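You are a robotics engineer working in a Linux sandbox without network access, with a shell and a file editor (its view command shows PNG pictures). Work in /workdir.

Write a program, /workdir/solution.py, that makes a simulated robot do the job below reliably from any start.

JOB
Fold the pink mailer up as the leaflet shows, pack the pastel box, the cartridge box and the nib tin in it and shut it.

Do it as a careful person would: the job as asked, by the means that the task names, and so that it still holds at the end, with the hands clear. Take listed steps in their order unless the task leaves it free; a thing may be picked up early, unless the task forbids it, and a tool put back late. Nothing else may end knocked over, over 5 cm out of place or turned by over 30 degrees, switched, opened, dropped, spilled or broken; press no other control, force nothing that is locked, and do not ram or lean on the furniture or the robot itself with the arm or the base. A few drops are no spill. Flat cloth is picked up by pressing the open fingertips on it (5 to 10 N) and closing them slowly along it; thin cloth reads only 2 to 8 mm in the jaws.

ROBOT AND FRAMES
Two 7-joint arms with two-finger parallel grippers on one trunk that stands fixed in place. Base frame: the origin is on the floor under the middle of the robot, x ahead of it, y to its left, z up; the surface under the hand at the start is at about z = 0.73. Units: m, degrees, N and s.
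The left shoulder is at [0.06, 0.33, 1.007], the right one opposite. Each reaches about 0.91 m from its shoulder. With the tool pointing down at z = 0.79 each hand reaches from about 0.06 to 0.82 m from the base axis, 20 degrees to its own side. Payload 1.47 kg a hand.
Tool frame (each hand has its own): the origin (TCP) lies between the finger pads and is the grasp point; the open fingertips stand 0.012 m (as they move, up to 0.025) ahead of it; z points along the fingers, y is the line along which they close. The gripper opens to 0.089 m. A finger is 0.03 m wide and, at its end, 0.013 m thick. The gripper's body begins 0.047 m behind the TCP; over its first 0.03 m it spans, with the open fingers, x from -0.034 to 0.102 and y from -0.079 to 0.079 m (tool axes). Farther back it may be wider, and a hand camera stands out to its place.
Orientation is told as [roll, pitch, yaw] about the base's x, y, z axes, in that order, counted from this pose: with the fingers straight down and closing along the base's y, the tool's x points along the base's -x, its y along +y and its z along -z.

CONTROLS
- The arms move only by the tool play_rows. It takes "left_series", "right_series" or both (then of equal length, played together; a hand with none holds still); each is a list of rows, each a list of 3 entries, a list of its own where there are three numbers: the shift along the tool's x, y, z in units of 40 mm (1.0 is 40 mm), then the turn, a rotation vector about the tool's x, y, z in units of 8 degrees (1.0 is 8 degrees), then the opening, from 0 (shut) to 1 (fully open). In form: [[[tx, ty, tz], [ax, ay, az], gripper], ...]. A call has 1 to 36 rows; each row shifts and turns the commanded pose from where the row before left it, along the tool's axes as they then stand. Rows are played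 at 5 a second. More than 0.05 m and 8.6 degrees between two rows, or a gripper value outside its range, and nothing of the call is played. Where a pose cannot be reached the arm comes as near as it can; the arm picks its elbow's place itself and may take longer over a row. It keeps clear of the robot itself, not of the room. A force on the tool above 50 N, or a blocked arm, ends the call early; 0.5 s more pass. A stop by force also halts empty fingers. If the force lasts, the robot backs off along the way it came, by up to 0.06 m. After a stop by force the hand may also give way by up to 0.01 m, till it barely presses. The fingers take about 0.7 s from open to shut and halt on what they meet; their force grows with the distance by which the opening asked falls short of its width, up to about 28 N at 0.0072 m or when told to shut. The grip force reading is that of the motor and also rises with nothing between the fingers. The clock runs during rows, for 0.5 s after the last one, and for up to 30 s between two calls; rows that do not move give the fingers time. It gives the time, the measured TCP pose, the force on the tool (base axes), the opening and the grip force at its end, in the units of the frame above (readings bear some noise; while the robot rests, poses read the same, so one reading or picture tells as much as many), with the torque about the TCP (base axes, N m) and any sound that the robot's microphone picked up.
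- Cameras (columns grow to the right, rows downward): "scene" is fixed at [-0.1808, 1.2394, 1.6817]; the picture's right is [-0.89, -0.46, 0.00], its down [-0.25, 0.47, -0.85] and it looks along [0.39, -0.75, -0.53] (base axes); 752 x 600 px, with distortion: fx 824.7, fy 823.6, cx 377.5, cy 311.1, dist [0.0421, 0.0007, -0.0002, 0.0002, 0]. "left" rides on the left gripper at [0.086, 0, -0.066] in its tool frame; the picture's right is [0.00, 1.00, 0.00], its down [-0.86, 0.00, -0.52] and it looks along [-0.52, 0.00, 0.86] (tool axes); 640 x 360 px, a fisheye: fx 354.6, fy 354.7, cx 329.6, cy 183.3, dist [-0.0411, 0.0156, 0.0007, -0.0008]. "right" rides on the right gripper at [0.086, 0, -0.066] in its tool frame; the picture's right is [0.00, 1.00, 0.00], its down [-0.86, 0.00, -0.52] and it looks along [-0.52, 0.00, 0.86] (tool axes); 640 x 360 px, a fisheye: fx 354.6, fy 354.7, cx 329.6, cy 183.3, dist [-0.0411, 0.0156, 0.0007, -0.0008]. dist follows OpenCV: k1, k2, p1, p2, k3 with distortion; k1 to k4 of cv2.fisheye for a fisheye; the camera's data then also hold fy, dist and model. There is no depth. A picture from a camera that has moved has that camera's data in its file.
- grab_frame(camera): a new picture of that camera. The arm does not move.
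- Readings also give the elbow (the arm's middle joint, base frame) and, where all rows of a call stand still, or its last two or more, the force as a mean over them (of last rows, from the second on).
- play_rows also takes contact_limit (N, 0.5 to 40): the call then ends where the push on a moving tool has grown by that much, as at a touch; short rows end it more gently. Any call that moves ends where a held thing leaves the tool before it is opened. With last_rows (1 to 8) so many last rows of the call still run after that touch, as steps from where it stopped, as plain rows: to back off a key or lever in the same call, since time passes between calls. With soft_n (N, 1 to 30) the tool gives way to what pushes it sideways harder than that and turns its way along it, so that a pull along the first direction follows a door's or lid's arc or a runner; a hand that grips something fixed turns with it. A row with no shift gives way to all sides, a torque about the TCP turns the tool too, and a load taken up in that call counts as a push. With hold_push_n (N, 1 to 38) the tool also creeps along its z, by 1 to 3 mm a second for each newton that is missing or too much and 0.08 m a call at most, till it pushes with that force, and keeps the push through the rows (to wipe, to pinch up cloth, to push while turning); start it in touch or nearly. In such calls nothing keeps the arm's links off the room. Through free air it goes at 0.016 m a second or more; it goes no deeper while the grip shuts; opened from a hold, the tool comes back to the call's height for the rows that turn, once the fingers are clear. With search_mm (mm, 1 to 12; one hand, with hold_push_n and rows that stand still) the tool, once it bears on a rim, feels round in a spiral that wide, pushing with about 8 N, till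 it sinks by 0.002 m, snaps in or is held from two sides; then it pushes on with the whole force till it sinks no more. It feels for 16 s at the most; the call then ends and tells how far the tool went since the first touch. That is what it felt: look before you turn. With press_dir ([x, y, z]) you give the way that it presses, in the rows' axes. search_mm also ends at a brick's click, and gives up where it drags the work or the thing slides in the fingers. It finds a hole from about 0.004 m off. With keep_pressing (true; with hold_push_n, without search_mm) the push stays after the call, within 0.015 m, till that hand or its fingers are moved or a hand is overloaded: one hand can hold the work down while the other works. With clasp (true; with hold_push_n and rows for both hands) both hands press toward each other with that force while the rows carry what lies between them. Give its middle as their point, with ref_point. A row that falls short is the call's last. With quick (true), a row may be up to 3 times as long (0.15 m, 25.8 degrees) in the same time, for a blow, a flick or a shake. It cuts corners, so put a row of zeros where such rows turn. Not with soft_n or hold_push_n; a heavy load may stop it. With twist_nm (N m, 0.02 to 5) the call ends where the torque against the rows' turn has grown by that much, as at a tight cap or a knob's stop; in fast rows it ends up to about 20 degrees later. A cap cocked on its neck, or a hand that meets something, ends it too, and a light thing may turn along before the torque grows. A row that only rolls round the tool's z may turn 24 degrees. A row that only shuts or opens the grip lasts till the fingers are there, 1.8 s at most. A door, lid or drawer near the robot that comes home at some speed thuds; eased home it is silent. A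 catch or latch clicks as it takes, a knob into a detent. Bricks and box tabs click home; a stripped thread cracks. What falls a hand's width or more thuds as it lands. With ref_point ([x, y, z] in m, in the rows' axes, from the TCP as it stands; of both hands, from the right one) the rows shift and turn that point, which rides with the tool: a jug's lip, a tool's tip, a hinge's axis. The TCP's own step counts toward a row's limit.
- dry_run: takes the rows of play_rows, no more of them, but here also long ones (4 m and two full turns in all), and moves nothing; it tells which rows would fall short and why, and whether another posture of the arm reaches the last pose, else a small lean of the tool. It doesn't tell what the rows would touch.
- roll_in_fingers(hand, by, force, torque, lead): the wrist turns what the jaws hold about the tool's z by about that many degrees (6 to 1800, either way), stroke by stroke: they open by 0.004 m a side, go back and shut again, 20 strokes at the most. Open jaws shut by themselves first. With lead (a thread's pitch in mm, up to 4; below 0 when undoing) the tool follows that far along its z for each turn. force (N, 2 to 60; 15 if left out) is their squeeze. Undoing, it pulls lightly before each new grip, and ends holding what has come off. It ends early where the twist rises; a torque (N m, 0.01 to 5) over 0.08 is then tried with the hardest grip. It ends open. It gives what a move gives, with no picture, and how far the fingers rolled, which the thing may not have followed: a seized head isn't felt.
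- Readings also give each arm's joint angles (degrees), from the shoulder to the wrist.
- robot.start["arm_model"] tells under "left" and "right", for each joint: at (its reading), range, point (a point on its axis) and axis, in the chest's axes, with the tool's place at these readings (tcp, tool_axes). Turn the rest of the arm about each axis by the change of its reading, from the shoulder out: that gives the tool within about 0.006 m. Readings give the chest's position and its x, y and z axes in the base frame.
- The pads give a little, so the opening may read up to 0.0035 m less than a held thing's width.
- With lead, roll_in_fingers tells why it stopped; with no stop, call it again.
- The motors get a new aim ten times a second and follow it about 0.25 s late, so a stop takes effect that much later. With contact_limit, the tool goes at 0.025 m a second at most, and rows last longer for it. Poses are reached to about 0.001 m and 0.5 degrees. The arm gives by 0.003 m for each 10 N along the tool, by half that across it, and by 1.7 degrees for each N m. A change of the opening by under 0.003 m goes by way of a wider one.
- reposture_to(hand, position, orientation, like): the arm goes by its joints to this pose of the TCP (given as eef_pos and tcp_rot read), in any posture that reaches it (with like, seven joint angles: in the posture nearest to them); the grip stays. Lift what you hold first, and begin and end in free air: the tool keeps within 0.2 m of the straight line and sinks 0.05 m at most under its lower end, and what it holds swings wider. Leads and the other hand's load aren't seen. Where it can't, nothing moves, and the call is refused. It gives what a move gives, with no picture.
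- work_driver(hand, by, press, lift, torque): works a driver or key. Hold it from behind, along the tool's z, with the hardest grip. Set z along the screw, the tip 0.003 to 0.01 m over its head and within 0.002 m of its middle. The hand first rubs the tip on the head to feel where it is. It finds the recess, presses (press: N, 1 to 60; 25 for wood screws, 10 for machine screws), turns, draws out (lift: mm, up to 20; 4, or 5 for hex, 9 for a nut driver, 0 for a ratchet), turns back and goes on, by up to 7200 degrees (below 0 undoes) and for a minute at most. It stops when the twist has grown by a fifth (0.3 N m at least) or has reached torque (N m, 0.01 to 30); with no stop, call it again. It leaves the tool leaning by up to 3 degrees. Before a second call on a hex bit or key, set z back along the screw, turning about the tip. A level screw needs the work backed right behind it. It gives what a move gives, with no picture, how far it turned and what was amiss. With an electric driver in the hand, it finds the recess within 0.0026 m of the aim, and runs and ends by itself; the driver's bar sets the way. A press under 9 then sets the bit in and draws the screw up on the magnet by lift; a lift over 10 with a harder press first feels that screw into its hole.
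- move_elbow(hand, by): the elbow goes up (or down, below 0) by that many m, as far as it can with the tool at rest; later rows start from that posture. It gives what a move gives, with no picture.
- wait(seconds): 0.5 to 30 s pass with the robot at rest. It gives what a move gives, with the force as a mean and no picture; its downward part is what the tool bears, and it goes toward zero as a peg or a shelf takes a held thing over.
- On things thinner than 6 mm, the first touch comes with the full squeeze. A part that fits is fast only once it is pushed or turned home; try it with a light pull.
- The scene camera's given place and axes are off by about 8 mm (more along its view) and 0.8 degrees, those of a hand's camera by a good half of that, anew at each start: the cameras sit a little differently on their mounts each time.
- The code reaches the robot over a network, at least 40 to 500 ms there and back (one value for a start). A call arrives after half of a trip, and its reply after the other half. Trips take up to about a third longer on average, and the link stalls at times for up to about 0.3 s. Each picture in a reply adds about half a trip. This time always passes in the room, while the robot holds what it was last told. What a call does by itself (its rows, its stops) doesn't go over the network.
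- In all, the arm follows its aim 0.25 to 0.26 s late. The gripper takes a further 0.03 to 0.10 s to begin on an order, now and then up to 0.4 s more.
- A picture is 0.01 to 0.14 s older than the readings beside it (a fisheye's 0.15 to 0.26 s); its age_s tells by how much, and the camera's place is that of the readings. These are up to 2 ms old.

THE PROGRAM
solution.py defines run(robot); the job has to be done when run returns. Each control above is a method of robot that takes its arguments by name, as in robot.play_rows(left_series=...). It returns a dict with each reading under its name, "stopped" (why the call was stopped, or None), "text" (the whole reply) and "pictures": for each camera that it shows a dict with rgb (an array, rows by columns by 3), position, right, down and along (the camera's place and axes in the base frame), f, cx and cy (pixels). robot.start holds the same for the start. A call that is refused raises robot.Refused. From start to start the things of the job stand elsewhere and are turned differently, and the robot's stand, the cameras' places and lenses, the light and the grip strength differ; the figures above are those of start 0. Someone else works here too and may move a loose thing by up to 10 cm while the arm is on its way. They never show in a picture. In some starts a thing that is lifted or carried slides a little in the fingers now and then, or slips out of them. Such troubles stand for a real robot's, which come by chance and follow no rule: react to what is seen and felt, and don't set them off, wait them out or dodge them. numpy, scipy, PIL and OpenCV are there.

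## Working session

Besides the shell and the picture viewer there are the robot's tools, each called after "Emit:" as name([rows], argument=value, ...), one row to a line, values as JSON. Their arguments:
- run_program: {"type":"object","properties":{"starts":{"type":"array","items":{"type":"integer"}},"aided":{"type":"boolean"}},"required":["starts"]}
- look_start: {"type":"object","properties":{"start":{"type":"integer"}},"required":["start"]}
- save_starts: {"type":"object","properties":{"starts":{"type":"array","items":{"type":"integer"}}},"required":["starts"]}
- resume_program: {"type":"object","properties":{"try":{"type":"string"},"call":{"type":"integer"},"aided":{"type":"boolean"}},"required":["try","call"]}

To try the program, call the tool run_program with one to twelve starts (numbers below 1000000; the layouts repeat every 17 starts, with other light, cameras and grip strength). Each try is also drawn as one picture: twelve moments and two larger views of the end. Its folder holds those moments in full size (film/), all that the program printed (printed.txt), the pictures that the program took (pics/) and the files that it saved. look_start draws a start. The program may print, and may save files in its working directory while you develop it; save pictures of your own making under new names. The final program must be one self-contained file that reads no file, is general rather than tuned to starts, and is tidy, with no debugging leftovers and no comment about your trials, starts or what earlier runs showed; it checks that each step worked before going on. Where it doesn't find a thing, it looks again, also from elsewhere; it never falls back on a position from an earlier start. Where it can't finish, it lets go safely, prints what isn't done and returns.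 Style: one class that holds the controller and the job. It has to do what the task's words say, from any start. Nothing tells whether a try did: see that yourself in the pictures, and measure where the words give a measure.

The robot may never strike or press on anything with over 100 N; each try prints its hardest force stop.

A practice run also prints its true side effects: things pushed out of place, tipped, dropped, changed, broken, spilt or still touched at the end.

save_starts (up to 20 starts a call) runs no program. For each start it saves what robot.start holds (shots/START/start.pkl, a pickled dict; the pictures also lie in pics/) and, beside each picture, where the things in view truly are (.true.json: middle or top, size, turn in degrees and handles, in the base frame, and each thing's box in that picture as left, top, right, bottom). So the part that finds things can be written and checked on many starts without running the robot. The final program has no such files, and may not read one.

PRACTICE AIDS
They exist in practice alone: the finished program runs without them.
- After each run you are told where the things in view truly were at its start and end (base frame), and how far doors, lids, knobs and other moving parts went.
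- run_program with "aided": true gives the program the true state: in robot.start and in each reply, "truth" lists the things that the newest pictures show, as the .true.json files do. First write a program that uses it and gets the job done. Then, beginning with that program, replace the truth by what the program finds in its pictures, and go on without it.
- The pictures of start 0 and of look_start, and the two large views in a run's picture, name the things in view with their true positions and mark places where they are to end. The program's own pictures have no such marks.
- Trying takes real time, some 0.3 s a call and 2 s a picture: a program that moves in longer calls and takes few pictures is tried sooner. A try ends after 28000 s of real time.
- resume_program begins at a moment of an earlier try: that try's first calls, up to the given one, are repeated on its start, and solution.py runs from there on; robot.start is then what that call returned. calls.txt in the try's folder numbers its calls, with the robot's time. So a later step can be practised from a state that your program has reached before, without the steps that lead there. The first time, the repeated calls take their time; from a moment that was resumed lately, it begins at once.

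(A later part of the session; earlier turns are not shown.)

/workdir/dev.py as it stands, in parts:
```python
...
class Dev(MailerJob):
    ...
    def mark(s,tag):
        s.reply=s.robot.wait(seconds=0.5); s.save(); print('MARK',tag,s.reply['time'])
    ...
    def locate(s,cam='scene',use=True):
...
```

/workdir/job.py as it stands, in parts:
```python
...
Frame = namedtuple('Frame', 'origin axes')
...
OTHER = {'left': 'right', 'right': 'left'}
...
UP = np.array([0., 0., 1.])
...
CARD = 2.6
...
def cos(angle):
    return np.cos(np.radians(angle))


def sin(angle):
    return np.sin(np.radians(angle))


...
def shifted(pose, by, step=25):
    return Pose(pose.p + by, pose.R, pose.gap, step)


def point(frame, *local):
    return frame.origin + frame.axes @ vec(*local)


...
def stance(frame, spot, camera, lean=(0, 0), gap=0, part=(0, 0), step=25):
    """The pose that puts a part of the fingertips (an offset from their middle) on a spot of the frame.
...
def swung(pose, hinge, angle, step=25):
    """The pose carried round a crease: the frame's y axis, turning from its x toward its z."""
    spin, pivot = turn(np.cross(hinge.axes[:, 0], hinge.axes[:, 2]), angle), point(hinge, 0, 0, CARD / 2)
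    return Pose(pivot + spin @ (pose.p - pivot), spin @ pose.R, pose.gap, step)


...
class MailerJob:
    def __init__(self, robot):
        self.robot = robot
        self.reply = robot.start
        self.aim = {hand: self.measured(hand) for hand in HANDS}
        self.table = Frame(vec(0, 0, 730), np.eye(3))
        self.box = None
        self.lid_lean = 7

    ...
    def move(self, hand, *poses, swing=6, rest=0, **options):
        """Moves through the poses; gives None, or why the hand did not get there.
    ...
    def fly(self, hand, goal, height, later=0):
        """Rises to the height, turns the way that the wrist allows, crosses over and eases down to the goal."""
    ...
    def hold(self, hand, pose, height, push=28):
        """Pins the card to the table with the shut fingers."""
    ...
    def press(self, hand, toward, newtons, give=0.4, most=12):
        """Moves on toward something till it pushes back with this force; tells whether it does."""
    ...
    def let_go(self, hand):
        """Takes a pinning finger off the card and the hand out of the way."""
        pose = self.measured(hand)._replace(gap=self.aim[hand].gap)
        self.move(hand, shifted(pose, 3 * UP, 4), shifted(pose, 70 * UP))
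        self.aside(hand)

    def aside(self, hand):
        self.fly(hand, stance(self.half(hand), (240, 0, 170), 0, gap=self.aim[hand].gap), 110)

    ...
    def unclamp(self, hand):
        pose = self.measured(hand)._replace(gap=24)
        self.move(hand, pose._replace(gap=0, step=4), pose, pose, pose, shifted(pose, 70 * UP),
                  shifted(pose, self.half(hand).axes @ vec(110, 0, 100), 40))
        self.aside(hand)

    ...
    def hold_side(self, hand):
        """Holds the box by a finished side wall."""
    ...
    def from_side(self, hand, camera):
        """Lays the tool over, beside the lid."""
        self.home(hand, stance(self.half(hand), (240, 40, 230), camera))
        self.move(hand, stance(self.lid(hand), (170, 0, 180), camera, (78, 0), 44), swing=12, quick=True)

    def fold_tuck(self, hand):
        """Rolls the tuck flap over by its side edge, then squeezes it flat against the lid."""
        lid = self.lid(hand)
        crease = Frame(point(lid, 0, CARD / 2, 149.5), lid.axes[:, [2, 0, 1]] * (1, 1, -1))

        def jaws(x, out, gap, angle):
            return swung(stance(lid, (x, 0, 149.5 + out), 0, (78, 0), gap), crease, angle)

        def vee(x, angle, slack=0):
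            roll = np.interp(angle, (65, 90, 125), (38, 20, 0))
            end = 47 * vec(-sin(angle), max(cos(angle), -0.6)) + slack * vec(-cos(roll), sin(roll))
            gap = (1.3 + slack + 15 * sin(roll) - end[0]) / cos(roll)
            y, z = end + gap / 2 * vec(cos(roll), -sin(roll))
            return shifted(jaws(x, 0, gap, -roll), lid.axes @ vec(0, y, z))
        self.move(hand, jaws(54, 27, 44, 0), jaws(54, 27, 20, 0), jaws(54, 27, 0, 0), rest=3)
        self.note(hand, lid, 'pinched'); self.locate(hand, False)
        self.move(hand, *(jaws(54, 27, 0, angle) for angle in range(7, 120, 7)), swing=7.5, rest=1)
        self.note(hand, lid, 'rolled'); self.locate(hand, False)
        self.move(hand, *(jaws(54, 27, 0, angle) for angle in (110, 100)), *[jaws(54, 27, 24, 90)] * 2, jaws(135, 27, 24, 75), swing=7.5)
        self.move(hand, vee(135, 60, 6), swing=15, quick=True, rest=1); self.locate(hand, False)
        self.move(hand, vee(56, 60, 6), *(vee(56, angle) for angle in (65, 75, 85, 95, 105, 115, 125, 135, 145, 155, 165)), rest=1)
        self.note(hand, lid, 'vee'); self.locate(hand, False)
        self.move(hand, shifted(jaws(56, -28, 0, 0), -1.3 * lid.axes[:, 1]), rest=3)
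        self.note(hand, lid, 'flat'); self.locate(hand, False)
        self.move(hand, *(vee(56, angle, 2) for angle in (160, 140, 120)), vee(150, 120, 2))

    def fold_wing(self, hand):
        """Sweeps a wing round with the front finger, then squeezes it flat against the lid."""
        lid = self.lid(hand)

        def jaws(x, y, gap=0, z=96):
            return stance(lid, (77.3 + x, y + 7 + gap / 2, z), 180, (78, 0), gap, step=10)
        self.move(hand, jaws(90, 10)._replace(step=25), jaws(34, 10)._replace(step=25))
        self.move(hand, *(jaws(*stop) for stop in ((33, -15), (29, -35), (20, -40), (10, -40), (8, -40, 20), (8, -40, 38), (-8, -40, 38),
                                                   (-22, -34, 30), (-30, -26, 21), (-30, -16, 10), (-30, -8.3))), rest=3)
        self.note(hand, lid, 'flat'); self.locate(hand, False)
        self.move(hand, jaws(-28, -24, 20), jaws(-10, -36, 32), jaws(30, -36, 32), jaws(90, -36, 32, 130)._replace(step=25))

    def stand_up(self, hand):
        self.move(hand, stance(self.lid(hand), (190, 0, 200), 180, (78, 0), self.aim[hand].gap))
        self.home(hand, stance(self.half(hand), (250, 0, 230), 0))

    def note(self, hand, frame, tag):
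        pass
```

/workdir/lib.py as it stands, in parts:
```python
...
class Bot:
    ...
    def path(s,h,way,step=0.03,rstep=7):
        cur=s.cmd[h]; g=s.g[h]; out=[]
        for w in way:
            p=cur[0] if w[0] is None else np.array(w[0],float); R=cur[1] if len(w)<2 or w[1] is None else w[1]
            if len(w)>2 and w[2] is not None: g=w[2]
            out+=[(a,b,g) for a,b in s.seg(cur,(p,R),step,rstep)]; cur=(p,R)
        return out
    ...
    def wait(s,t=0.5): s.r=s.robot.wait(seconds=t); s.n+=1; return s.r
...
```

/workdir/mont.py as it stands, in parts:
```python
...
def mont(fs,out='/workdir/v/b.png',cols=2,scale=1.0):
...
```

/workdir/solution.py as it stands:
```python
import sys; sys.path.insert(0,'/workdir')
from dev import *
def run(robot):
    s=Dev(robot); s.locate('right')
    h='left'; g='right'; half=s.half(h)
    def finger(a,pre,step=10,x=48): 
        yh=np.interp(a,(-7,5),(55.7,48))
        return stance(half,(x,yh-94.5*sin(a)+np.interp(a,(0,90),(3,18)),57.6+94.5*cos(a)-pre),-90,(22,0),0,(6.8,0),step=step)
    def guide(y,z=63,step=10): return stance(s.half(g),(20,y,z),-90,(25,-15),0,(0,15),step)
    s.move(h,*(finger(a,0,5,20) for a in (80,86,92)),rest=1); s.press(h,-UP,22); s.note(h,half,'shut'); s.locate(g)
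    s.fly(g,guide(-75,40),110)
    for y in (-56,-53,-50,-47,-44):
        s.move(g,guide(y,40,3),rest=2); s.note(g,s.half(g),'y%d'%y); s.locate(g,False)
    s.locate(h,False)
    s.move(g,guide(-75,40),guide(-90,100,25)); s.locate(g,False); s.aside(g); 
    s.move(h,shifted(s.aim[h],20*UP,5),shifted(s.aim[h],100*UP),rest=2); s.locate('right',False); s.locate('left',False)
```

Emit:
resume_program(try="097_start0", call=305, aided=true)

```text
start 0: the program ran to its end; ended at 694 s after 25 calls; force stops 0; side effects: none; picture: runs/098_start0/film.png
truly, at the start (base frame, m): pink mailer middle [0.336, -0.126, 0.731], turned -103.0 degrees; pastel box middle [0.499, 0.161, 0.739], turned -111.0 degrees; pink mailer inside top [0.34, -0.126, 0.733], turned -103.0 degrees; cartridge box middle [0.599, 0.105, 0.738], turned -114.0 degrees; nib tin middle [0.302, 0.188, 0.738], turned -58.0 degrees; pink mailer tuck flap middle [0.553, -0.175, 0.731], turned to -0.0 degrees (shut 90.0, open 0.0); pink mailer lid middle [0.484, -0.159, 0.731], turned to -0.0 degrees (shut 90.0, open 0.0); pink mailer right lid wing middle [0.463, -0.254, 0.731], turned to 0.0 degrees (shut 90.0, open 0.0); pink mailer left lid wing middle [0.506, -0.065, 0.731], turned to 0.0 degrees (shut 90.0, open 0.0); pink mailer back wall middle [0.411, -0.143, 0.731], turned to -0.0 degrees (shut 90.0, open 0.0); mailer leaflet middle [0.752, -0.064, 0.863], turned -92.0 degrees; pink mailer right back ear middle [0.386, -0.246, 0.731], turned to 0.0 degrees (shut 90.0, open 0.0); pink mailer left back ear middle [0.433, -0.039, 0.731], turned to 0.0 degrees (shut 90.0, open 0.0); teal art marker cap middle [0.42, 0.289, 0.74], turned 82.0 degrees; yellow art marker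 cap middle [0.328, 0.286, 0.74], turned 102.0 degrees; pink mailer right outer wall middle [0.31, -0.239, 0.731], turned to -0.0 degrees (shut 90.0, open 0.0)
truly, at the end (base frame, m): pink mailer middle [0.497, -0.036, 0.731], turned -97.0 degrees; pastel box middle [0.521, 0.301, 0.739], turned -90.0 degrees; cartridge box middle [0.59, 0.299, 0.738], turned -90.0 degrees; nib tin middle [0.561, 0.201, 0.738], turned -89.0 degrees; pink mailer tuck flap middle [0.454, -0.03, 0.799], turned to 103.3 degrees (shut 90.0, open 0.0); pink mailer lid middle [0.501, -0.036, 0.805], turned to 65.8 degrees (shut 90.0, open 0.0); pink mailer left lid wing middle [0.502, 0.04, 0.787], turned to 94.1 degrees (shut 90.0, open 0.0); pink mailer left wall top middle [0.507, 0.049, 0.787], turned to 84.2 degrees (shut 90.0, open 0.0); pink mailer front wall middle [0.448, -0.03, 0.759], turned to 87.9 degrees (shut 90.0, open 0.0); pink mailer left inner wall middle [0.507, 0.045, 0.761], turned to 95.1 degrees (shut 90.0, open 0.0); pink mailer left outer wall middle [0.507, 0.052, 0.759], turned to 89.5 degrees (shut 90.0, open 0.0); pink mailer back wall middle [0.545, -0.041, 0.759], turned to 91.4 degrees (shut 90.0, open 0.0); pink mailer right wall top middle [0.487, -0.12, 0.787], turned to 80.5 degrees (shut 90.0, open 0.0); pink mailer right inner wall middle [0.488, -0.116, 0.761], turned to 98.6 degrees (shut 90.0, open 0.0); pink mailer right outer wall middle [0.487, -0.123, 0.759], turned to 89.6 degrees (shut 90.0, open 0.0); album spacer middle [0.414, -0.445, 0.747], turned -90.0 degrees
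truly, parts that move: pink mailer tuck flap turns from 90 (shut) to 0 (open) degrees: -0 at the start, -0 to 122.6 on the way, 103.3 at the end; pink mailer lid turns from 90 (shut) to 0 (open) degrees: -0 at the start, -1.4 to 92.1 on the way, 65.8 at the end; pink mailer right lid wing turns from 90 (shut) to 0 (open) degrees: 0 at the start, 0 to 94.4 on the way, 94.2 at the end; pink mailer left lid wing turns from 90 (shut) to 0 (open) degrees: 0 at the start, 0 to 94.2 on the way, 94.1 at the end; pink mailer back wall turns from 90 (shut) to 0 (open) degrees: -0 at the start, -0 to 91.4 on the way, 91.4 at the end; pink mailer right back ear turns from 90 (shut) to 0 (open) degrees: 0 at the start, 0 to 0 on the way, 0 at the end; pink mailer left back ear turns from 90 (shut) to 0 (open) degrees: 0 at the start, 0 to 0 on the way, 0 at the end; pink mailer right outer wall turns from 90 (shut) to 0 (open) degrees: -0 at the start, -0 to 89.6 on the way, 89.6 at the end
restored 0.6
   at [492.3 -21.5] -97.8 tilt 0 t=655 bw=91 fw=82 lfe=89 llw=94 low=90 lwt=84 l=70 riw=98 rlw=94 rwt=81 tf=98
   shut l tip [ 14.2 -26.8  54.4] err [0.5 1.5 9.6] gap 0.2/23 F [ 3.  -4.2 16.6]
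   at [497.4 -37.5] -98.0 tilt 0 t=666 bw=91 fw=82 lfe=89 liw=95 llw=94 low=90 lwt=84 l=92 rlw=94 rwt=81 tf=97
   y-56 r tip [ 19.8 -70.8  36.8] err [ 0.6 -0.2  0.6] gap 0.1/23 F [-0.2 -0.3  0.1]
   at [497.8 -37.6] -97.9 tilt 0 t=674 fw=82 lfe=89 liw=95 llw=94 low=90 lwt=84 l=92 rfe=89 rlw=94 rwt=81 tf=98 (bw~133)
   y-53 r tip [ 19.8 -68.5  37.1] err [ 0.6 -0.8  0.9] gap 0.1/22 F [ 1.1 -2.6  0.6]
   at [497.8 -37.6] -97.9 tilt 0 t=676 fw=84 lfe=89 liw=95 llw=94 low=90 lwt=84 l=92 rfe=89 rlw=94 rwt=81 tf=98 (bw~133)
   y-50 r tip [ 19.9 -65.8  37.3] err [ 0.7 -1.1  1.1] gap 0.1/22 F [-0.6 -2.8 -0.1]
   at [497.8 -37.6] -97.9 tilt 0 t=678 fw=88 lfe=89 liw=95 llw=94 low=90 lwt=84 l=92 rfe=89 rlw=94 rwt=81 tf=98 (bw~133)
   y-47 r tip [ 19.7 -63.9  37.3] err [ 0.6 -2.2  1.1] gap 0.1/22 F [ 1.7 -4.6  0.8]
   at [499.5 -37.2] -97.3 tilt 0 t=680 fw=88 lfe=89 liw=95 llw=94 low=90 lwt=84 l=92 rfe=89 rlw=94 rwt=81 tf=99 (bw~133)
   y-44 r tip [ 19.4 -62.3  37. ] err [ 0.2 -3.6  0.8] gap 0.1/22 F [ 1.3 -5.5  1.6]
   at [500.3 -37.1] -97.0 tilt 0 t=682 fw=88 lfe=89 liw=95 llw=94 low=90 lwt=84 l=92 rfe=89 rlw=94 rwt=81 tf=99 (bw~133)
   at [500.7 -37.1] -96.9 tilt 0 t=682 fw=88 lfe=89 liw=95 llw=94 low=90 lwt=84 l=92 riw=99 rlw=94 rwt=81 tf=99 (bw~133)
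   at [500.6 -37.1] -96.9 tilt 0 t=685 bw=91 fw=88 lfe=89 liw=95 llw=94 low=90 lwt=84 l=92 rlw=94 rwt=81 tf=100
   at [497.2 -35.6] -96.6 tilt 0 t=693 bw=91 fw=88 lfe=89 liw=95 llw=94 low=90 lwt=84 l=66 rlw=94 rwt=80 tf=103
   at [497.2 -35.6] -96.6 tilt 0 t=693 bw=91 fw=88 lfe=89 liw=95 llw=94 low=90 lwt=84 l=66 rlw=94 rwt=80 tf=103
```

```bash
cd /workdir && python - <<'E'
s=open('job.py').read()
a=s.index("    def fold_tuck(self, hand):"); b=s.index("    def fold_wing(self, hand):")
s=s[:a]+'''    def fold_tuck(self, hand):
        """Rolls the tuck flap over by its side edge: not far, since its spring is what holds the lid shut."""
        lid = self.lid(hand)
        crease = Frame(point(lid, 0, CARD / 2, 149.5), lid.axes[:, [2, 0, 1]] * (1, 1, -1))

        def jaws(x, gap, angle):
            return swung(stance(lid, (x, 0, 176.5), 0, (78, 0), gap), crease, angle)
        self.move(hand, jaws(54, 44, 0), jaws(54, 20, 0), jaws(54, 0, 0), rest=3)
        self.note(hand, lid, 'pinched'); self.locate(hand, False)
        self.move(hand, *(jaws(54, 0, angle) for angle in range(7, 113, 7)), swing=7.5, rest=1)
        self.note(hand, lid, 'rolled'); self.locate(hand, False)
        self.move(hand, jaws(54, 0, 70), *[jaws(54, 24, 62)] * 2, jaws(135, 24, 62), swing=7.5)

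'''+s[b:]
s=s.replace("self.lid_lean = 7","self.lid_lean = 6")
open('job.py','w').write(s)
E
cat runs/093_start0/solution.py runs/094_start0/solution.py
```

```text
import sys; sys.path.insert(0,'/workdir')
from dev import *
def run(robot):
    s=Dev(robot); h='left'; s.locate(h)
    s.hold_side('right'); s.locate(h); s.from_side(h,0); s.locate(h,False); s.mark('side')
    s.fold_tuck(h); s.locate(h,False); s.locate('scene',False); s.mark('tuck')
    s.move(h,stance(s.lid(h),(170,0,180),0,(78,0)),stance(s.lid(h),(170,0,180),-90,(78,0)),stance(s.lid(h),(170,0,180),180,(78,0)),swing=20,quick=True)
    s.fold_wing(h); s.locate(h,False); s.locate('scene',False); s.mark('wing')
import sys; sys.path.insert(0,'/workdir')
from dev import *
def run(robot):
    s=Dev(robot); h='left'; s.locate(h)
    s.move(h,*(stance(s.lid(h),(170,0,170),c,(78,0)) for c in (0,90,180)),swing=20,quick=True)
    s.fold_wing(h); s.locate(h,False); s.locate('scene',False); s.mark('wing')
```

```bash
cd /workdir && python - <<'E'
s=open('job.py').read()
s=s.replace('''    def note(self, hand, frame, tag):''','''    def shut_lid(self, hand):
        """One hand bears on the lid's edge all the way down; the other squeezes the tuck in past the front wall."""
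        other = OTHER[hand]

        def pusher(angle, bite=0, step=10):
            y = np.interp(angle, (-7, 5), (55.7, 48)) - 94.5 * sin(angle) + np.interp(angle, (0, 90), (3, 18))
            return stance(half, (45, y, 57.6 + 94.5 * cos(angle) - bite), -90, (22, 0), 0, (6.8, 0), step)

        def jaws(angle, fold, off=0, step=10):
            lean, depth = angle - 90 + fold / 2, 29 * sin(fold / 2) - CARD / 2 * cos(fold / 2) - off
            spot = (40, 48 - 94.5 * sin(angle) + depth * sin(lean), 56.3 + 94.5 * cos(angle) - depth * cos(lean))
            return stance(self.half(other), spot, 0, (6, -lean), 58 * cos(fold / 2) + CARD * sin(fold / 2), step=step)
        half = self.half(hand)
        self.fly(hand, pusher(-6, -15), 190)
        self.move(hand, pusher(-6, 2, 3), rest=1)
        self.press(hand, -UP, 8)
        self.note(hand, half, 'top')
        bite = (pusher(-6).p - self.aim[hand].p)[2]
        self.move(hand, *(pusher(angle, bite * share) for angle, share in ((5, 1), (15, 1), (25, 0.7), (40, 0.3), (50, 0))))
        self.fly(other, jaws(48, 50, 25), 160); self.locate(other); self.mark('lid down')
        self.move(other, *(jaws(48, fold) for fold in (50, 62, 74, 86, 98, 110)), rest=1)
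        self.note(other, self.half(other), 'squeezed'); self.locate(hand, False)
        self.move(other, *(jaws(angle, 110, step=6) for angle in (55, 62, 70)), rest=1)
        self.note(other, self.half(other), 'in'); self.locate(hand, False)
        self.move(hand, pusher(72))
        loose = jaws(70, 110, 4)._replace(gap=46)
        self.move(other, loose, loose, jaws(70, 110, 55)._replace(gap=46))
        self.aside(other); self.locate(hand, False)
        self.move(hand, *(pusher(angle, step=5) for angle in (80, 86, 92)), rest=1)
        self.note(hand, half, 'down'); self.locate(other, False)
        self.press(hand, -UP, 12)
        self.note(hand, half, 'shut'); self.locate(other, False)
        self.move(hand, shifted(self.aim[hand], 12 * UP, 4), shifted(self.aim[hand], 100 * UP))

    def note(self, hand, frame, tag):''')
open('job.py','w').write(s)
E
cat > solution.py <<'E'
import sys; sys.path.insert(0,'/workdir')
from dev import *
def run(robot):
    s=Dev(robot); h='left'; s.locate(h); s.lid_lean=6
    s.hold_side('right'); s.locate(h); s.from_side(h,0)
    s.fold_tuck(h); s.locate(h,False)
    s.move(h,*(stance(s.lid(h),(170,0,170),c,(78,0)) for c in (0,90,180)),swing=20,quick=True)
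    s.fold_wing(h); s.locate(h,False)
    s.unclamp('right'); s.stand_up('left'); s.locate('right'); s.hold_side('left'); h='right'; s.locate(h)
    s.from_side(h,180); s.fold_wing(h); s.locate(h,False); s.unclamp('left'); s.stand_up(h); s.locate(h); s.mark('folded')
    s.shut_lid('left'); s.locate('right',False); s.robot.wait(seconds=10); s.locate('left',False); s.locate('scene',False)
E
```

```text
(no output)
```

Emit:
resume_program(try="091_start0", call=214, aided=true)

```text
start 0: the program ran to its end; ended at 642 s after 67 calls; force stops 0; side effects: none; picture: runs/099_start0/film.png
truly, at the start (base frame, m): pink mailer middle [0.336, -0.126, 0.731], turned -103.0 degrees; pastel box middle [0.499, 0.161, 0.739], turned -111.0 degrees; pink mailer inside top [0.34, -0.126, 0.733], turned -103.0 degrees; cartridge box middle [0.599, 0.105, 0.738], turned -114.0 degrees; nib tin middle [0.302, 0.188, 0.738], turned -58.0 degrees; pink mailer tuck flap middle [0.553, -0.175, 0.731], turned to -0.0 degrees (shut 90.0, open 0.0); pink mailer lid middle [0.484, -0.159, 0.731], turned to -0.0 degrees (shut 90.0, open 0.0); pink mailer right lid wing middle [0.463, -0.254, 0.731], turned to 0.0 degrees (shut 90.0, open 0.0); pink mailer left lid wing middle [0.506, -0.065, 0.731], turned to 0.0 degrees (shut 90.0, open 0.0); pink mailer back wall middle [0.411, -0.143, 0.731], turned to -0.0 degrees (shut 90.0, open 0.0); mailer leaflet middle [0.752, -0.064, 0.863], turned -92.0 degrees; pink mailer right back ear middle [0.386, -0.246, 0.731], turned to 0.0 degrees (shut 90.0, open 0.0); pink mailer left back ear middle [0.433, -0.039, 0.731], turned to 0.0 degrees (shut 90.0, open 0.0); teal art marker cap middle [0.42, 0.289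, 0.74], turned 82.0 degrees; yellow art marker cap middle [0.328, 0.286, 0.74], turned 102.0 degrees; pink mailer right outer wall middle [0.31, -0.239, 0.731], turned to -0.0 degrees (shut 90.0, open 0.0)
truly, at the end (base frame, m): pink mailer middle [0.507, -0.013, 0.731], turned -90.0 degrees; pastel box middle [0.521, 0.301, 0.739], turned -90.0 degrees; pink mailer inside top [0.511, -0.013, 0.733], turned -90.0 degrees; cartridge box middle [0.59, 0.299, 0.738], turned -90.0 degrees; nib tin middle [0.561, 0.201, 0.738], turned -89.0 degrees; pink mailer tuck flap middle [0.458, -0.013, 0.85], turned to 29.5 degrees (shut 90.0, open 0.0); pink mailer lid middle [0.518, -0.013, 0.817], turned to 50.0 degrees (shut 90.0, open 0.0); pink mailer left lid wing middle [0.506, 0.062, 0.801], turned to 94.1 degrees (shut 90.0, open 0.0); pink mailer left wall top middle [0.507, 0.072, 0.787], turned to 83.5 degrees (shut 90.0, open 0.0); pink mailer left front ear middle [0.476, 0.072, 0.76], turned to 89.6 degrees (shut 90.0, open 0.0); pink mailer front wall middle [0.454, -0.013, 0.758], turned to 82.0 degrees (shut 90.0, open 0.0); pink mailer left inner wall middle [0.507, 0.068, 0.761], turned to 95.7 degrees (shut 90.0, open 0.0); pink mailer left outer wall middle [0.507, 0.075, 0.759], turned to 89.5 degrees (shut 90.0, open 0.0); pink mailer right lid wing middle [0.505, -0.089, 0.801], turned to 94.3 degrees (shut 90.0, open 0.0); pink mailer back wall middle [0.555, -0.014, 0.759], turned to 90.7 degrees (shut 90.0, open 0.0); pink mailer right wall top middle [0.506, -0.098, 0.787], turned to 79.9 degrees (shut 90.0, open 0.0)
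truly, parts that move: pink mailer tuck flap turns from 90 (shut) to 0 (open) degrees: -0 at the start, -0 to 110.8 on the way, 29.5 at the end; pink mailer lid turns from 90 (shut) to 0 (open) degrees: -0 at the start, -4.6 to 88.2 on the way, 50 at the end; pink mailer right lid wing turns from 90 (shut) to 0 (open) degrees: 0 at the start, 0 to 172 on the way, 94.3 at the end; pink mailer left lid wing turns from 90 (shut) to 0 (open) degrees: 0 at the start, 0 to 172 on the way, 94.1 at the end; pink mailer back wall turns from 90 (shut) to 0 (open) degrees: -0 at the start, -0 to 91.4 on the way, 90.7 at the end; pink mailer right back ear turns from 90 (shut) to 0 (open) degrees: 0 at the start, 0 to 89.8 on the way, 89.4 at the end; pink mailer left back ear turns from 90 (shut) to 0 (open) degrees: 0 at the start, 0 to 89.4 on the way, 89.4 at the end; pink mailer right outer wall turns from 90 (shut) to 0 (open) degrees: -0 at the start, -0 to 90.4 on the way, 89.6 at the end
rwt=83
   flat l tip [47.8 -1.9 96.2] err [ 1.  -0.5  0.2] gap 6.9/28 F [ 2.7 -2.2  2.1]
   at [490.4 -22.9] -94.2 tilt 1 t=523 fw=82 lbe=89 liw=93 llw=172 lwt=86 l=-4 rbe=90 rfe=90 riw=98 row=90 rwt=83 (bw~85)
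   at [489.8 -22.3] -93.9 tilt 0 t=526 bw=87 fw=82 llw=94 lwt=86 rbe=90 rfe=90 riw=98 row=90 rwt=83
   at [489.  -23.1] -94.0 tilt 0 t=541 llw=94 lwt=86 rbe=89 rfe=89 riw=98 row=90 rwt=81 tf=58 (bw~86)
   holding l tip [ 85.2 -20.9  30.9] err [0.6 0.9 3.4] gap 9.4/28 F [ 1.8 -2.3  5.9]
   at [490.  -23.2] -94.0 tilt 0 t=552 bw=87 fw=82 lfe=89 liw=94 llw=94 low=90 lwt=86 rfe=89 riw=98 tf=58
   flat r tip [45.9 -2.3 96.9] err [-0.9 -0.8  1. ] gap 7.1/28 F [ 1.5 -1.9 -0.2]
   at [492.  -22.7] -93.2 tilt 1 t=567 lfe=90 liw=95 llw=94 low=90 lwt=86 l=-4 rbe=89 riw=99 rlw=172 row=90 rwt=80 (bw~86)
   at [491.3 -23. ] -93.8 tilt 0 t=570 bw=87 fw=82 lfe=89 liw=95 llw=94 low=90 lwt=85 rbe=89 rlw=94 rwt=80
   at [491.  -22.9] -94.0 tilt 0 t=586 lfe=89 liw=95 llw=94 low=90 lwt=84 rlw=94 rwt=80 tf=58 (bw~87)
MARK folded 587.4
   top l tip [ 38.7  69.1 153. ] err [0.  1.1 5.3] gap 0.0/22 F [0.2 0.2 6.5]
   at [487.8 -18.8] -92.9 tilt 0 t=606 fw=82 lfe=89 llw=94 low=90 lwt=84 l=48 rfe=89 riw=99 rlw=94 rwt=80 tf=58 (bw~114)
MARK lid down 608.3
   squeezed r tip [ 39.8 -17.6  98.5] err [-0.2 -0.6  1.4] gap 35.6/0 F [-0.3 -1.5  1.8]
   at [499.  -16.6] -89.9 tilt 0 t=611 fw=82 liw=96 llw=94 lwt=84 l=53 rfe=89 riw=99 rlw=94 row=90 rwt=80 tf=80 (bw~116)
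   in r tip [ 40.2 -26.9  70. ] err [0.1 0.7 0.2] gap 35.6/1 F [-0.3  0.5  2.1]
   at [504.9 -16.1] -89.1 tilt 0 t=615 fw=82 llw=94 lwt=84 l=73 rbe=89 rfe=89 riw=99 rlw=94 row=90 rwt=80 tf=69 (bw~125)
   at [505.8 -15. ] -89.8 tilt 0 t=623 bw=91 fw=82 lfe=89 liw=96 llw=94 low=90 lwt=84 l=70 rlw=94 rwt=80 tf=58
   down l tip [ 39.1 -28.8  62. ] err [ 0.5 -0.4  5.1] gap 0.0/23 F [ 0.6 -2.5 11.6]
   at [506.9 -14.2] -90.2 tilt 0 t=626 bw=90 fw=82 lfe=90 liw=96 llw=94 low=90 lwt=84 l=88 rlw=94 rwt=80 tf=8
   shut l tip [ 39.1 -28.8  62. ] err [ 0.5 -0.4  5.1] gap 0.0/23 F [ 0.6 -2.5 11.6]
   at [506.9 -14.2] -90.2 tilt 0 t=626 bw=90 fw=82 lfe=90 liw=96 llw=94 low=90 lwt=84 l=88 rlw=94 rwt=80 tf=8
   at [506.9 -13.2] -90.2 tilt 0 t=629 bw=91 fw=82 lfe=90 liw=96 llw=94 low=90 lwt=84 l=50 rlw=94 rwt=80 tf=30
   at [506.9 -13.2] -90.2 tilt 0 t=629 bw=91 fw=82 lfe=90 liw=96 llw=94 low=90 lwt=84 l=50 rlw=94 rwt=80 tf=30
   at [506.9 -13.2] -90.2 tilt 0 t=629 bw=91 fw=82 lfe=90 liw=96 llw=94 low=90 lwt=84 l=50 rlw=94 rwt=80 tf=30
```

```bash
cd /workdir && grep wait runs/099_start0/calls.txt | tail -3;  ls runs/099_start0/pics/*.png | xargs -n1 basename | tr '\n' ' '; python - <<'E'
import glob,mont
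fs=sorted(glob.glob('/workdir/runs/099_start0/pics/*.png'))
mont.mont(fs[-9:-5],cols=2,scale=1.2)
E
tail -12 runs/099_start0/log.txt | cut -c1-220
```

```text
255 587.4 s wait
265 608.3 s wait
279 640.5 s wait
264_left.png 268_left.png 272_left.png 274_left.png 277_left.png 281_left.png 283_left.png 289_right.png 293_right.png 298_right.png 301_right.png 306_right.png 317_right.png 320_left.png 322_left.png 326_left.png 328_right.png 329_right.png 331_right.png 334_left.png 335_scene.png l t=597.1 aim=[562.   20.1 902.3] err=[ 0.6 -0.1  3.6] F=[0.4 0.5 5.2] gap=0.0 q=[-3, 24, 32, 104, 11, 47, -165] el=[ 221.1  310.8 1257.7] | [ 472.9 -272.6  984.7] [-0.1 -0.   0.2] 
l t=598.6 aim=[562.   20.1 901.2] err=[ 1.1 -0.   4.4] F=[ 0.1 -0.5  5.6] gap=0.0 q=[-3, 24, 32, 104, 11, 47, -165] el=[ 221.1  310.8 1257.7] | [ 472.8 -272.6  984.7] [ 0.2  0.  -0.2] 
l t=600.1 aim=[562.   20.1 900.3] err=[ 1.1 -0.   5.3] F=[0.2 0.2 6.5] gap=0.0 q=[-3, 24, 32, 104, 11, 47, -165] el=[ 221.1  310.8 1257.7] | [ 472.8 -272.6  984.7] [-0.2  0.  -0.1] 
l t=603.4 aim=[481.2  25.7 873.5] err=[-0.4  1.1  1.3] F=[ 0.  -0.4  2.1] gap=0.0 q=[-6, 13, 37, 124, 20, 37, -170] el=[ 169.7  313.2 1284.5] | [ 472.9 -272.6  984.6] [-0.5 -0.9 -0.6] 
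r t=606.5 aim=[476.4 -64.3 883.9] err=[0.2 0.3 0.8] F=[ 0.4 -0.9  0.1] gap=53.4 q=[13, 19, 15, 107, 10, 67, 117] el=[ 196.3 -285.5 1267. ] | [480.3  26.8 874.8] [1.2 0.3 1.8] 
r t=611.0 aim=[463.1 -60.1 850.8] err=[-0.5  0.2  1.4] F=[-1.5  0.4  1.8] gap=35.6 q=[21, 5, 13, 136, -10, 25, 135] el=[ 126.6 -293.8 1293. ] | [479.9  26.8 874.4] [-0.2  0.   0.4] 
r t=615.3 aim=[444.1 -59.  819.7] err=[ 0.7 -0.2  0.2] F=[0.5 0.3 2.1] gap=35.6 q=[113, 26, -66, 151, 15, -8, 132] el=[  49.8 -176.4 1263.6] | [480.   26.9 874.3] [-0.1  0.4  0. ] 
l t=617.5 aim=[467.5  26.7 842. ] err=[-1.   0.   0.8] F=[-0.8  0.   0.1] gap=0.0 q=[-5, 15, 38, 128, 20, 31, -170] el=[ 178.4  308.3 1279.5] | [444.6 -59.2 819.7] [0.6 0.7 1.7] 
r t=620.0 aim=[412.6 -57.4 864.7] err=[ 0.2  0.1 -0.5] F=[ 0.1  0.2 -0.5] gap=45.9 q=[144, 27, -93, 155, 21, 2, 129] el=[ -13.6 -210.3 1268.7] | [467.2  26.7 843.2] [0.3 0.  0.9] 
r t=623.0 aim=[ 475.6 -258.5  923.3] err=[4.1 1.5 2.9] F=[-0.1 -0.5  0.4] gap=45.9 q=[123, 13, -116, 130, 15, 57, 91] el=[  76.7 -266.  1298.8] | [467.2  26.8 843.2] [0.3 0.5 1.3] 
l t=626.0 aim=[465.9  26.8 809.5] err=[-0.4  0.5  5.1] F=[-2.5  0.8 11.6] gap=0.0 q=[-4, 19, 37, 129, 19, 26, -171] el=[ 200.5  310.1 1270. ] | [ 479.5 -256.6  926.2] [ 0.3 -0.7  0.6] 
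l t=629.2 aim=[465.9  26.8 909.5] err=[-0.1  2.4 -0.3] F=[ 0.8 -1.1  0.2] gap=0.0 q=[-9, 6, 40, 125, 24, 42, -170] el=[ 135.3  308.7 1291.5] | [ 479.7 -256.5  926.1] [0.1 0.3 0. ] 
```

View /workdir/v/b.png

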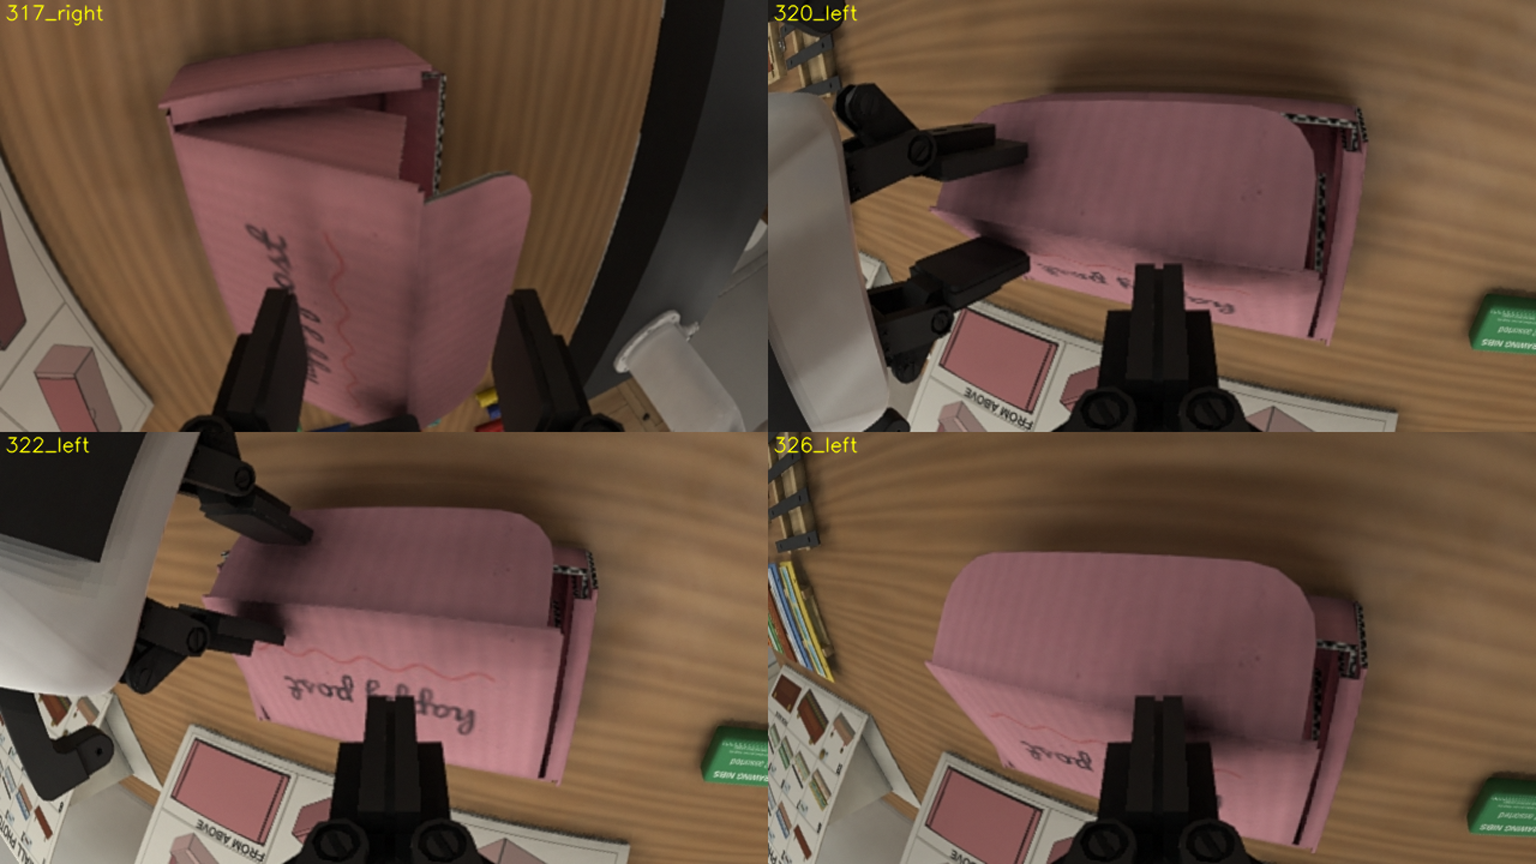

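```bash
cd /workdir && python - <<'E'
s=open('job.py').read()
a=s.index("    def shut_lid(self, hand):"); b=s.index("    def note(self, hand, frame, tag):")
s=s[:a]+'''    def pin_side(self, hand):
        """Holds the box down by the top of a side wall, clear of the lid's way."""
        self.hold(hand, stance(self.half(hand), (88.5, 0, 57.5), 0, (20, 0), 56, (-9, 0)), 190, 20)

    def shut_lid(self, hand):
        """The back finger pushes the lid down; on the way the front one bends the tuck in past the front wall."""
        half = self.half(hand)

        def on_lid(angle, off=0):
            return complex(48, 56.3) + complex(59.5, -CARD / 2 - off) * np.exp(1j * np.radians(90 + angle))

        def jaws(angle, lean, gap, off=0, step=8):
            back = on_lid(angle, off)
            return stance(half, (25, back.real, back.imag), 0, (0, -lean), gap, (0, gap / 2), step)

        def astride(angle, fold):
            span = (35 + complex(28, -CARD / 2) * np.exp(1j * np.radians(fold)) + CARD / 2 * 1j) * np.exp(1j * np.radians(angle - 90))
            return jaws(angle, np.angle(span, True), abs(span))
        start = jaws(-6, -20, 80, 14)
        self.fly(hand, shifted(start, -60 * start.R[:, 2]), 210)
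        self.move(hand, start._replace(step=20), *(jaws(angle, -20, 80) for angle in (-4, 10, 24, 36)), rest=1)
        self.note(hand, half, 'pushed'); self.locate(hand, False)
        self.move(hand, jaws(42, -26, 56), *(astride(*stop) for stop in ((44, 58), (45, 72), (46, 86), (48, 100), (52, 108))), rest=1)
        self.note(hand, half, 'squeezed'); self.locate(hand, False)
        self.move(hand, astride(60, 110), astride(69, 110), rest=1)
        self.note(hand, half, 'in'); self.locate(hand, False)
        self.move(hand, jaws(71, 15, 44), jaws(76, 2, 52), jaws(84, -8, 56), jaws(90, -8, 56, step=4), rest=1)
        self.note(hand, half, 'down'); self.locate(hand, False)
        self.press(hand, -UP, 8)
        self.note(hand, half, 'shut'); self.locate(hand, False)
        self.move(hand, shifted(self.aim[hand], 12 * UP, 4), shifted(self.aim[hand], 100 * UP))

'''+s[b:]
open('job.py','w').write(s)
E
cat > solution.py <<'E'
import sys; sys.path.insert(0,'/workdir')
from dev import *
def run(robot):
    s=Dev(robot); h='right'; s.locate(h)
    s.pin_side('left'); s.note('left',s.half('left'),'pin'); s.locate(h); s.mark('pinned')
    s.shut_lid(h); s.locate(h,False); s.aside(h); s.let_go('left'); s.robot.wait(seconds=10); s.locate('left',False); s.locate('scene',False)
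E
python - <<'E'
import numpy as np
for angle,fold in ((44,58),(45,72),(46,86),(48,100),(52,108),(69,110)):
    span = (35 + complex(28, -1.3) * np.exp(1j * np.radians(fold)) + 1.3j) * np.exp(1j * np.radians(angle - 90))
    back=complex(48, 56.3) + complex(59.5, -1.3) * np.exp(1j * np.radians(90 + angle))
    print(angle,fold,np.round([np.angle(span,True),abs(span)],1),np.round(back,1),np.round(back-span,1))
E
```

```text
44 58 [-20.4  56.5] (7.6+100j) (-45.3+119.7j)
45 72 [-13.5  52.7] (6.8+99.3j) (-44.4+111.6j)
46 86 [-6.7 48.1] (6.1+98.6j) (-41.7+104.2j)
48 100 [ 0.8 42.8] (4.7+97.1j) (-38.2+96.5j)
52 108 [ 7.8 39.5] (1.9+94j) (-37.3+88.6j)
69 110 [25.5 38.7] (-7.1+78.8j) (-42+62.2j)
```

Emit:
resume_program(try="099_start0", call=255, aided=true)

```text
start 0: the program ran to its end; ended at 647 s after 31 calls; force stops 0; side effects: none; picture: runs/100_start0/film.png
truly, at the start (base frame, m): pink mailer middle [0.336, -0.126, 0.731], turned -103.0 degrees; pastel box middle [0.499, 0.161, 0.739], turned -111.0 degrees; pink mailer inside top [0.34, -0.126, 0.733], turned -103.0 degrees; cartridge box middle [0.599, 0.105, 0.738], turned -114.0 degrees; nib tin middle [0.302, 0.188, 0.738], turned -58.0 degrees; pink mailer tuck flap middle [0.553, -0.175, 0.731], turned to -0.0 degrees (shut 90.0, open 0.0); pink mailer lid middle [0.484, -0.159, 0.731], turned to -0.0 degrees (shut 90.0, open 0.0); pink mailer right lid wing middle [0.463, -0.254, 0.731], turned to 0.0 degrees (shut 90.0, open 0.0); pink mailer left lid wing middle [0.506, -0.065, 0.731], turned to 0.0 degrees (shut 90.0, open 0.0); pink mailer back wall middle [0.411, -0.143, 0.731], turned to -0.0 degrees (shut 90.0, open 0.0); mailer leaflet middle [0.752, -0.064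, 0.863], turned -92.0 degrees; pink mailer right back ear middle [0.386, -0.246, 0.731], turned to 0.0 degrees (shut 90.0, open 0.0); pink mailer left back ear middle [0.433, -0.039, 0.731], turned to 0.0 degrees (shut 90.0, open 0.0); teal art marker cap middle [0.42, 0.289, 0.74], turned 82.0 degrees; yellow art marker cap middle [0.328, 0.286, 0.74], turned 102.0 degrees; pink mailer right outer wall middle [0.31, -0.239, 0.731], turned to -0.0 degrees (shut 90.0, open 0.0)
truly, at the end (base frame, m): pastel box middle [0.521, 0.301, 0.739], turned -90.0 degrees; cartridge box middle [0.59, 0.299, 0.738], turned -90.0 degrees; nib tin middle [0.561, 0.201, 0.738], turned -89.0 degrees; pink mailer right wall top middle [0.475, -0.109, 0.787], turned to 79.7 degrees (shut 90.0, open 0.0); pink mailer left wall top middle [0.495, 0.06, 0.787], turned to 84.0 degrees (shut 90.0, open 0.0); teal art marker cap middle [0.42, 0.289, 0.74], turned 82.0 degrees; pink mailer right outer wall middle [0.475, -0.113, 0.759], turned to 89.6 degrees (shut 90.0, open 0.0); pink mailer left outer wall middle [0.496, 0.063, 0.759], turned to 89.5 degrees (shut 90.0, open 0.0); pink mailer right inner wall middle [0.476, -0.106, 0.761], turned to 99.5 degrees (shut 90.0, open 0.0); pink mailer left front ear middle [0.464, 0.064, 0.76], turned to 89.3 degrees (shut 90.0, open 0.0); pink mailer left inner wall middle [0.495, 0.056, 0.761], turned to 95.2 degrees (shut 90.0, open 0.0); pink mailer right front ear middle [0.444, -0.105, 0.76], turned to 89.4 degrees (shut 90.0, open 0.0); orange art marker cap middle [0.436, 0.341, 0.74], turned 89.0 degrees; album spacer middle [0.414, -0.445, 0.747], turned -90.0 degrees; yellow art marker cap middle [0.328, 0.286, 0.74], turned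 102.0 degrees; purple art marker cap middle [0.43, 0.392, 0.74], turned 98.0 degrees
truly, parts that move: pink mailer tuck flap turns from 90 (shut) to 0 (open) degrees: -0 at the start, -0 to 121.1 on the way, 88.1 at the end; pink mailer lid turns from 90 (shut) to 0 (open) degrees: -0 at the start, -3.6 to 91.4 on the way, 91.1 at the end; pink mailer right lid wing turns from 90 (shut) to 0 (open) degrees: 0 at the start, 0 to 172 on the way, 94.3 at the end; pink mailer left lid wing turns from 90 (shut) to 0 (open) degrees: 0 at the start, 0 to 172 on the way, 93.9 at the end; pink mailer back wall turns from 90 (shut) to 0 (open) degrees: -0 at the start, -0 to 91.4 on the way, 91.4 at the end; pink mailer right back ear turns from 90 (shut) to 0 (open) degrees: 0 at the start, 0 to 89.7 on the way, 89.4 at the end; pink mailer left back ear turns from 90 (shut) to 0 (open) degrees: 0 at the start, 0 to 89.4 on the way, 89.4 at the end; pink mailer right outer wall turns from 90 (shut) to 0 (open) degrees: -0 at the start, -0 to 90.3 on the way, 89.6 at the end
restored 0.6
   at [489.3 -22.9] -94.2 tilt 0 t=587 lbe=89 lfe=89 liw=95 llw=94 low=89 lwt=84 rlw=94 rwt=80 tf=58 (bw~95)
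   pin l tip [97.1  1.7 53.2] err [-0.3  3.2 10. ] gap 57.4/4 F [ 0.4 -2.2 15.3]
   at [491.1 -23.9] -94.4 tilt 0 t=597 bw=85 fw=82 lbe=89 lfe=89 liw=95 llw=94 low=90 lwt=84 rlw=94 tf=58
MARK pinned 598.8
   pushed r tip [ 25.6 -22.3 120.5] err [0.5 1.  1.4] gap 80.8/2 F [1.4 2.7 1. ]
   at [489.6 -24. ] -95.2 tilt 0 t=605 fw=82 lfe=89 llw=94 low=90 lwt=84 l=30 rfe=89 riw=99 rlw=94 rwt=80 tf=58 (bw~106)
   squeezed r tip [ 25.1 -18.   94.8] err [ 0.2 -0.4  3.3] gap 41.4/4 F [ 1.5 -1.6  4.7]
   at [484.9 -23.8] -97.0 tilt 0 t=609 fw=82 lfe=90 liw=95 llw=94 low=90 lwt=84 l=43 riw=99 rlw=94 rwt=80 tf=116 (bw~111)
   in r tip [ 24.3 -25.4  72.4] err [-0.5 -0.9  1.8] gap 39.3/3 F [-1.7 -1.2  3.2]
   at [485.3 -23.8] -96.9 tilt 0 t=612 fw=82 lfe=90 liw=95 llw=94 low=90 lwt=84 l=63 rfe=89 rlw=94 rwt=80 tf=121 (bw~120)
   down r tip [ 25.1 -38.4  63.9] err [0.1 0.6 2.3] gap 56.7/1 F [-0.5  1.4  4.3]
   at [485.3 -23.8] -96.9 tilt 0 t=615 fw=82 lfe=90 liw=95 llw=94 low=90 lwt=84 l=87 rfe=89 rlw=94 rwt=80 tf=92 (bw~130)
   shut r tip [ 24.7 -37.5  59.5] err [-0.2  1.4  4. ] gap 56.5/1 F [0.9 0.8 6.5]
   at [485.3 -23.8] -96.9 tilt 0 t=622 fw=82 lfe=90 liw=95 llw=94 low=90 lwt=84 l=91 rfe=89 rlw=94 rwt=80 tf=88 (bw~133)
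   at [485.3 -24.1] -97.0 tilt 0 t=625 bw=91 fw=82 lfe=90 liw=95 llw=94 low=90 lwt=84 l=91 rlw=94 rwt=80 tf=88
  ! left 629.7 stopped in row 5 (left hand): the held thing left the tool; the commanded pose is now the measured one
   at [485.3 -24.7] -96.9 tilt 0 t=634 lfe=89 liw=95 low=90 lwt=84 rbe=89 rfe=89 riw=100 rlw=94 row=90 rwt=80 (bw~145)
   unseen lfe=89 liw=95 low=90 lwt=84 rfe=89 riw=100 rlw=94 row=90 rwt=80
```

```bash
cd /workdir && python - <<'E'
import glob,mont,cv2
fs=sorted(glob.glob('/workdir/runs/100_start0/pics/*.png'))
im=cv2.imread(fs[-1]); cv2.imwrite('/tmp/999_scene.png',cv2.resize(im[230:410,240:560],None,fx=2,fy=2,interpolation=cv2.INTER_CUBIC))
mont.mont([fs[-4],fs[-3],fs[-2],'/tmp/999_scene.png'],cols=2,scale=1.1)
E
grep -c . runs/100_start0/log.txt; cut -c1-200 runs/100_start0/log.txt | sed -n 1,12p
```

```text
19
l t=590.8 aim=[496.9  81.2 824.8] err=[ 0.5  0.3 -0.9] F=[-0.5 -0.5  0.2] gap=56.4 q=[17, 15, 8, 126, 30, 36, 86] el=[ 182.7  284.4 1276.7] | [ 472.6 -272.8  984.3] [-0.9  0.9  1.4] 
l t=593.5 aim=[495.6  82.  799.8] err=[ 2.1 -1.2  4.7] F=[ 0.3 -0.6  8.3] gap=57.1 q=[20, 18, 5, 126, 33, 33, 82] el=[ 192.3  281.5 1268.8] | [ 472.5 -272.8  984.3] [ 0.4 -0.4  0.2] 
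l t=595.5 aim=[495.7  81.8 795.9] err=[ 3.  -0.5  7.7] F=[-2.3  0.6 12.1] gap=57.4 q=[19, 18, 5, 126, 34, 33, 82] el=[ 192.3  281.5 1268.8] | [ 472.5 -272.8  984.4] [-0.6 -0.1  0.8] 
l t=596.9 aim=[495.1  82.  793.3] err=[ 3.2 -0.6 10. ] F=[-2.2  0.6 15.3] gap=57.4 q=[19, 18, 6, 127, 34, 32, 82] el=[ 192.3  281.5 1268.8] | [ 472.4 -272.8  984.4] [-0.5 -0.3  0.4] 
r t=601.9 aim=[546.7 -53.2 928.5] err=[-1.3  0.6  0.9] F=[-0.3 -1.2  0. ] gap=80.2 q=[16, 35, 14, 74, 3, 89, 122] el=[ 259.5 -260.1 1216.6] | [498.3  81.4 803.3] [-1.3  1.3 16. ] 
r t=605.4 aim=[471.  -47.5 863.5] err=[ 1.  -0.6  1.4] F=[ 2.6 -1.6  1. ] gap=80.8 q=[17, 25, 15, 101, 5, 71, 123] el=[ 220.2 -265.  1251. ] | [498.7  81.2 803.1] [-2.5  0.8 15.6] 
r t=609.2 aim=[468.3 -47.3 845.1] err=[-0.4 -0.1  3.3] F=[-1.7 -1.4  4.7] gap=41.4 q=[25, 11, 11, 127, -12, 37, 140] el=[ 150.9 -275.  1285.3] | [497.6  81.9 802.7] [-1.2  2.3 15.3] 
r t=611.7 aim=[454.3 -46.2 822.3] err=[-0.8  0.6  1.8] F=[-1.1  1.8  3.2] gap=39.3 q=[48, 9, -11, 138, -48, 20, 176] el=[ 134.1 -262.4 1287.7] | [497.7  81.8 802.7] [-1.6  1.8 15.4] 
r t=615.1 aim=[453.1 -46.1 813. ] err=[ 0.6 -0.2  2.3] F=[1.4 0.4 4.3] gap=56.7 q=[35, 19, -1, 118, 7, 49, 124] el=[ 181.8 -248.2 1268.4] | [497.8  81.7 802.7] [-2.1  1.5 14.7] 
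r t=617.0 aim=[453.1 -46.1 811.5] err=[ 0.4 -0.4  1.8] F=[-0.4 -0.1  3.6] gap=56.5 q=[35, 19, -1, 118, 7, 49, 124] el=[ 181.  -244.5 1264.5] | [497.8  81.7 802.7] [-2.2  1.6 15.1] 
r t=618.7 aim=[453.1 -46.1 809.8] err=[ 0.4 -0.2  2.5] F=[ 1.4 -0.1  3.5] gap=56.5 q=[35, 19, -1, 118, 7, 48, 124] el=[ 181.  -244.5 1264.5] | [497.8  81.7 802.7] [-2.2  1.2 15.1] 
r t=620.4 aim=[453.1 -46.1 808. ] err=[ 0.3 -0.1  3.6] F=[ 0.4 -0.4  5.5] gap=56.5 q=[35, 19, -1, 118, 7, 48, 124] el=[ 181.3 -245.1 1265.4] | [497.8  81.7 802.7] [-1.9  1.6 14.5] 
```

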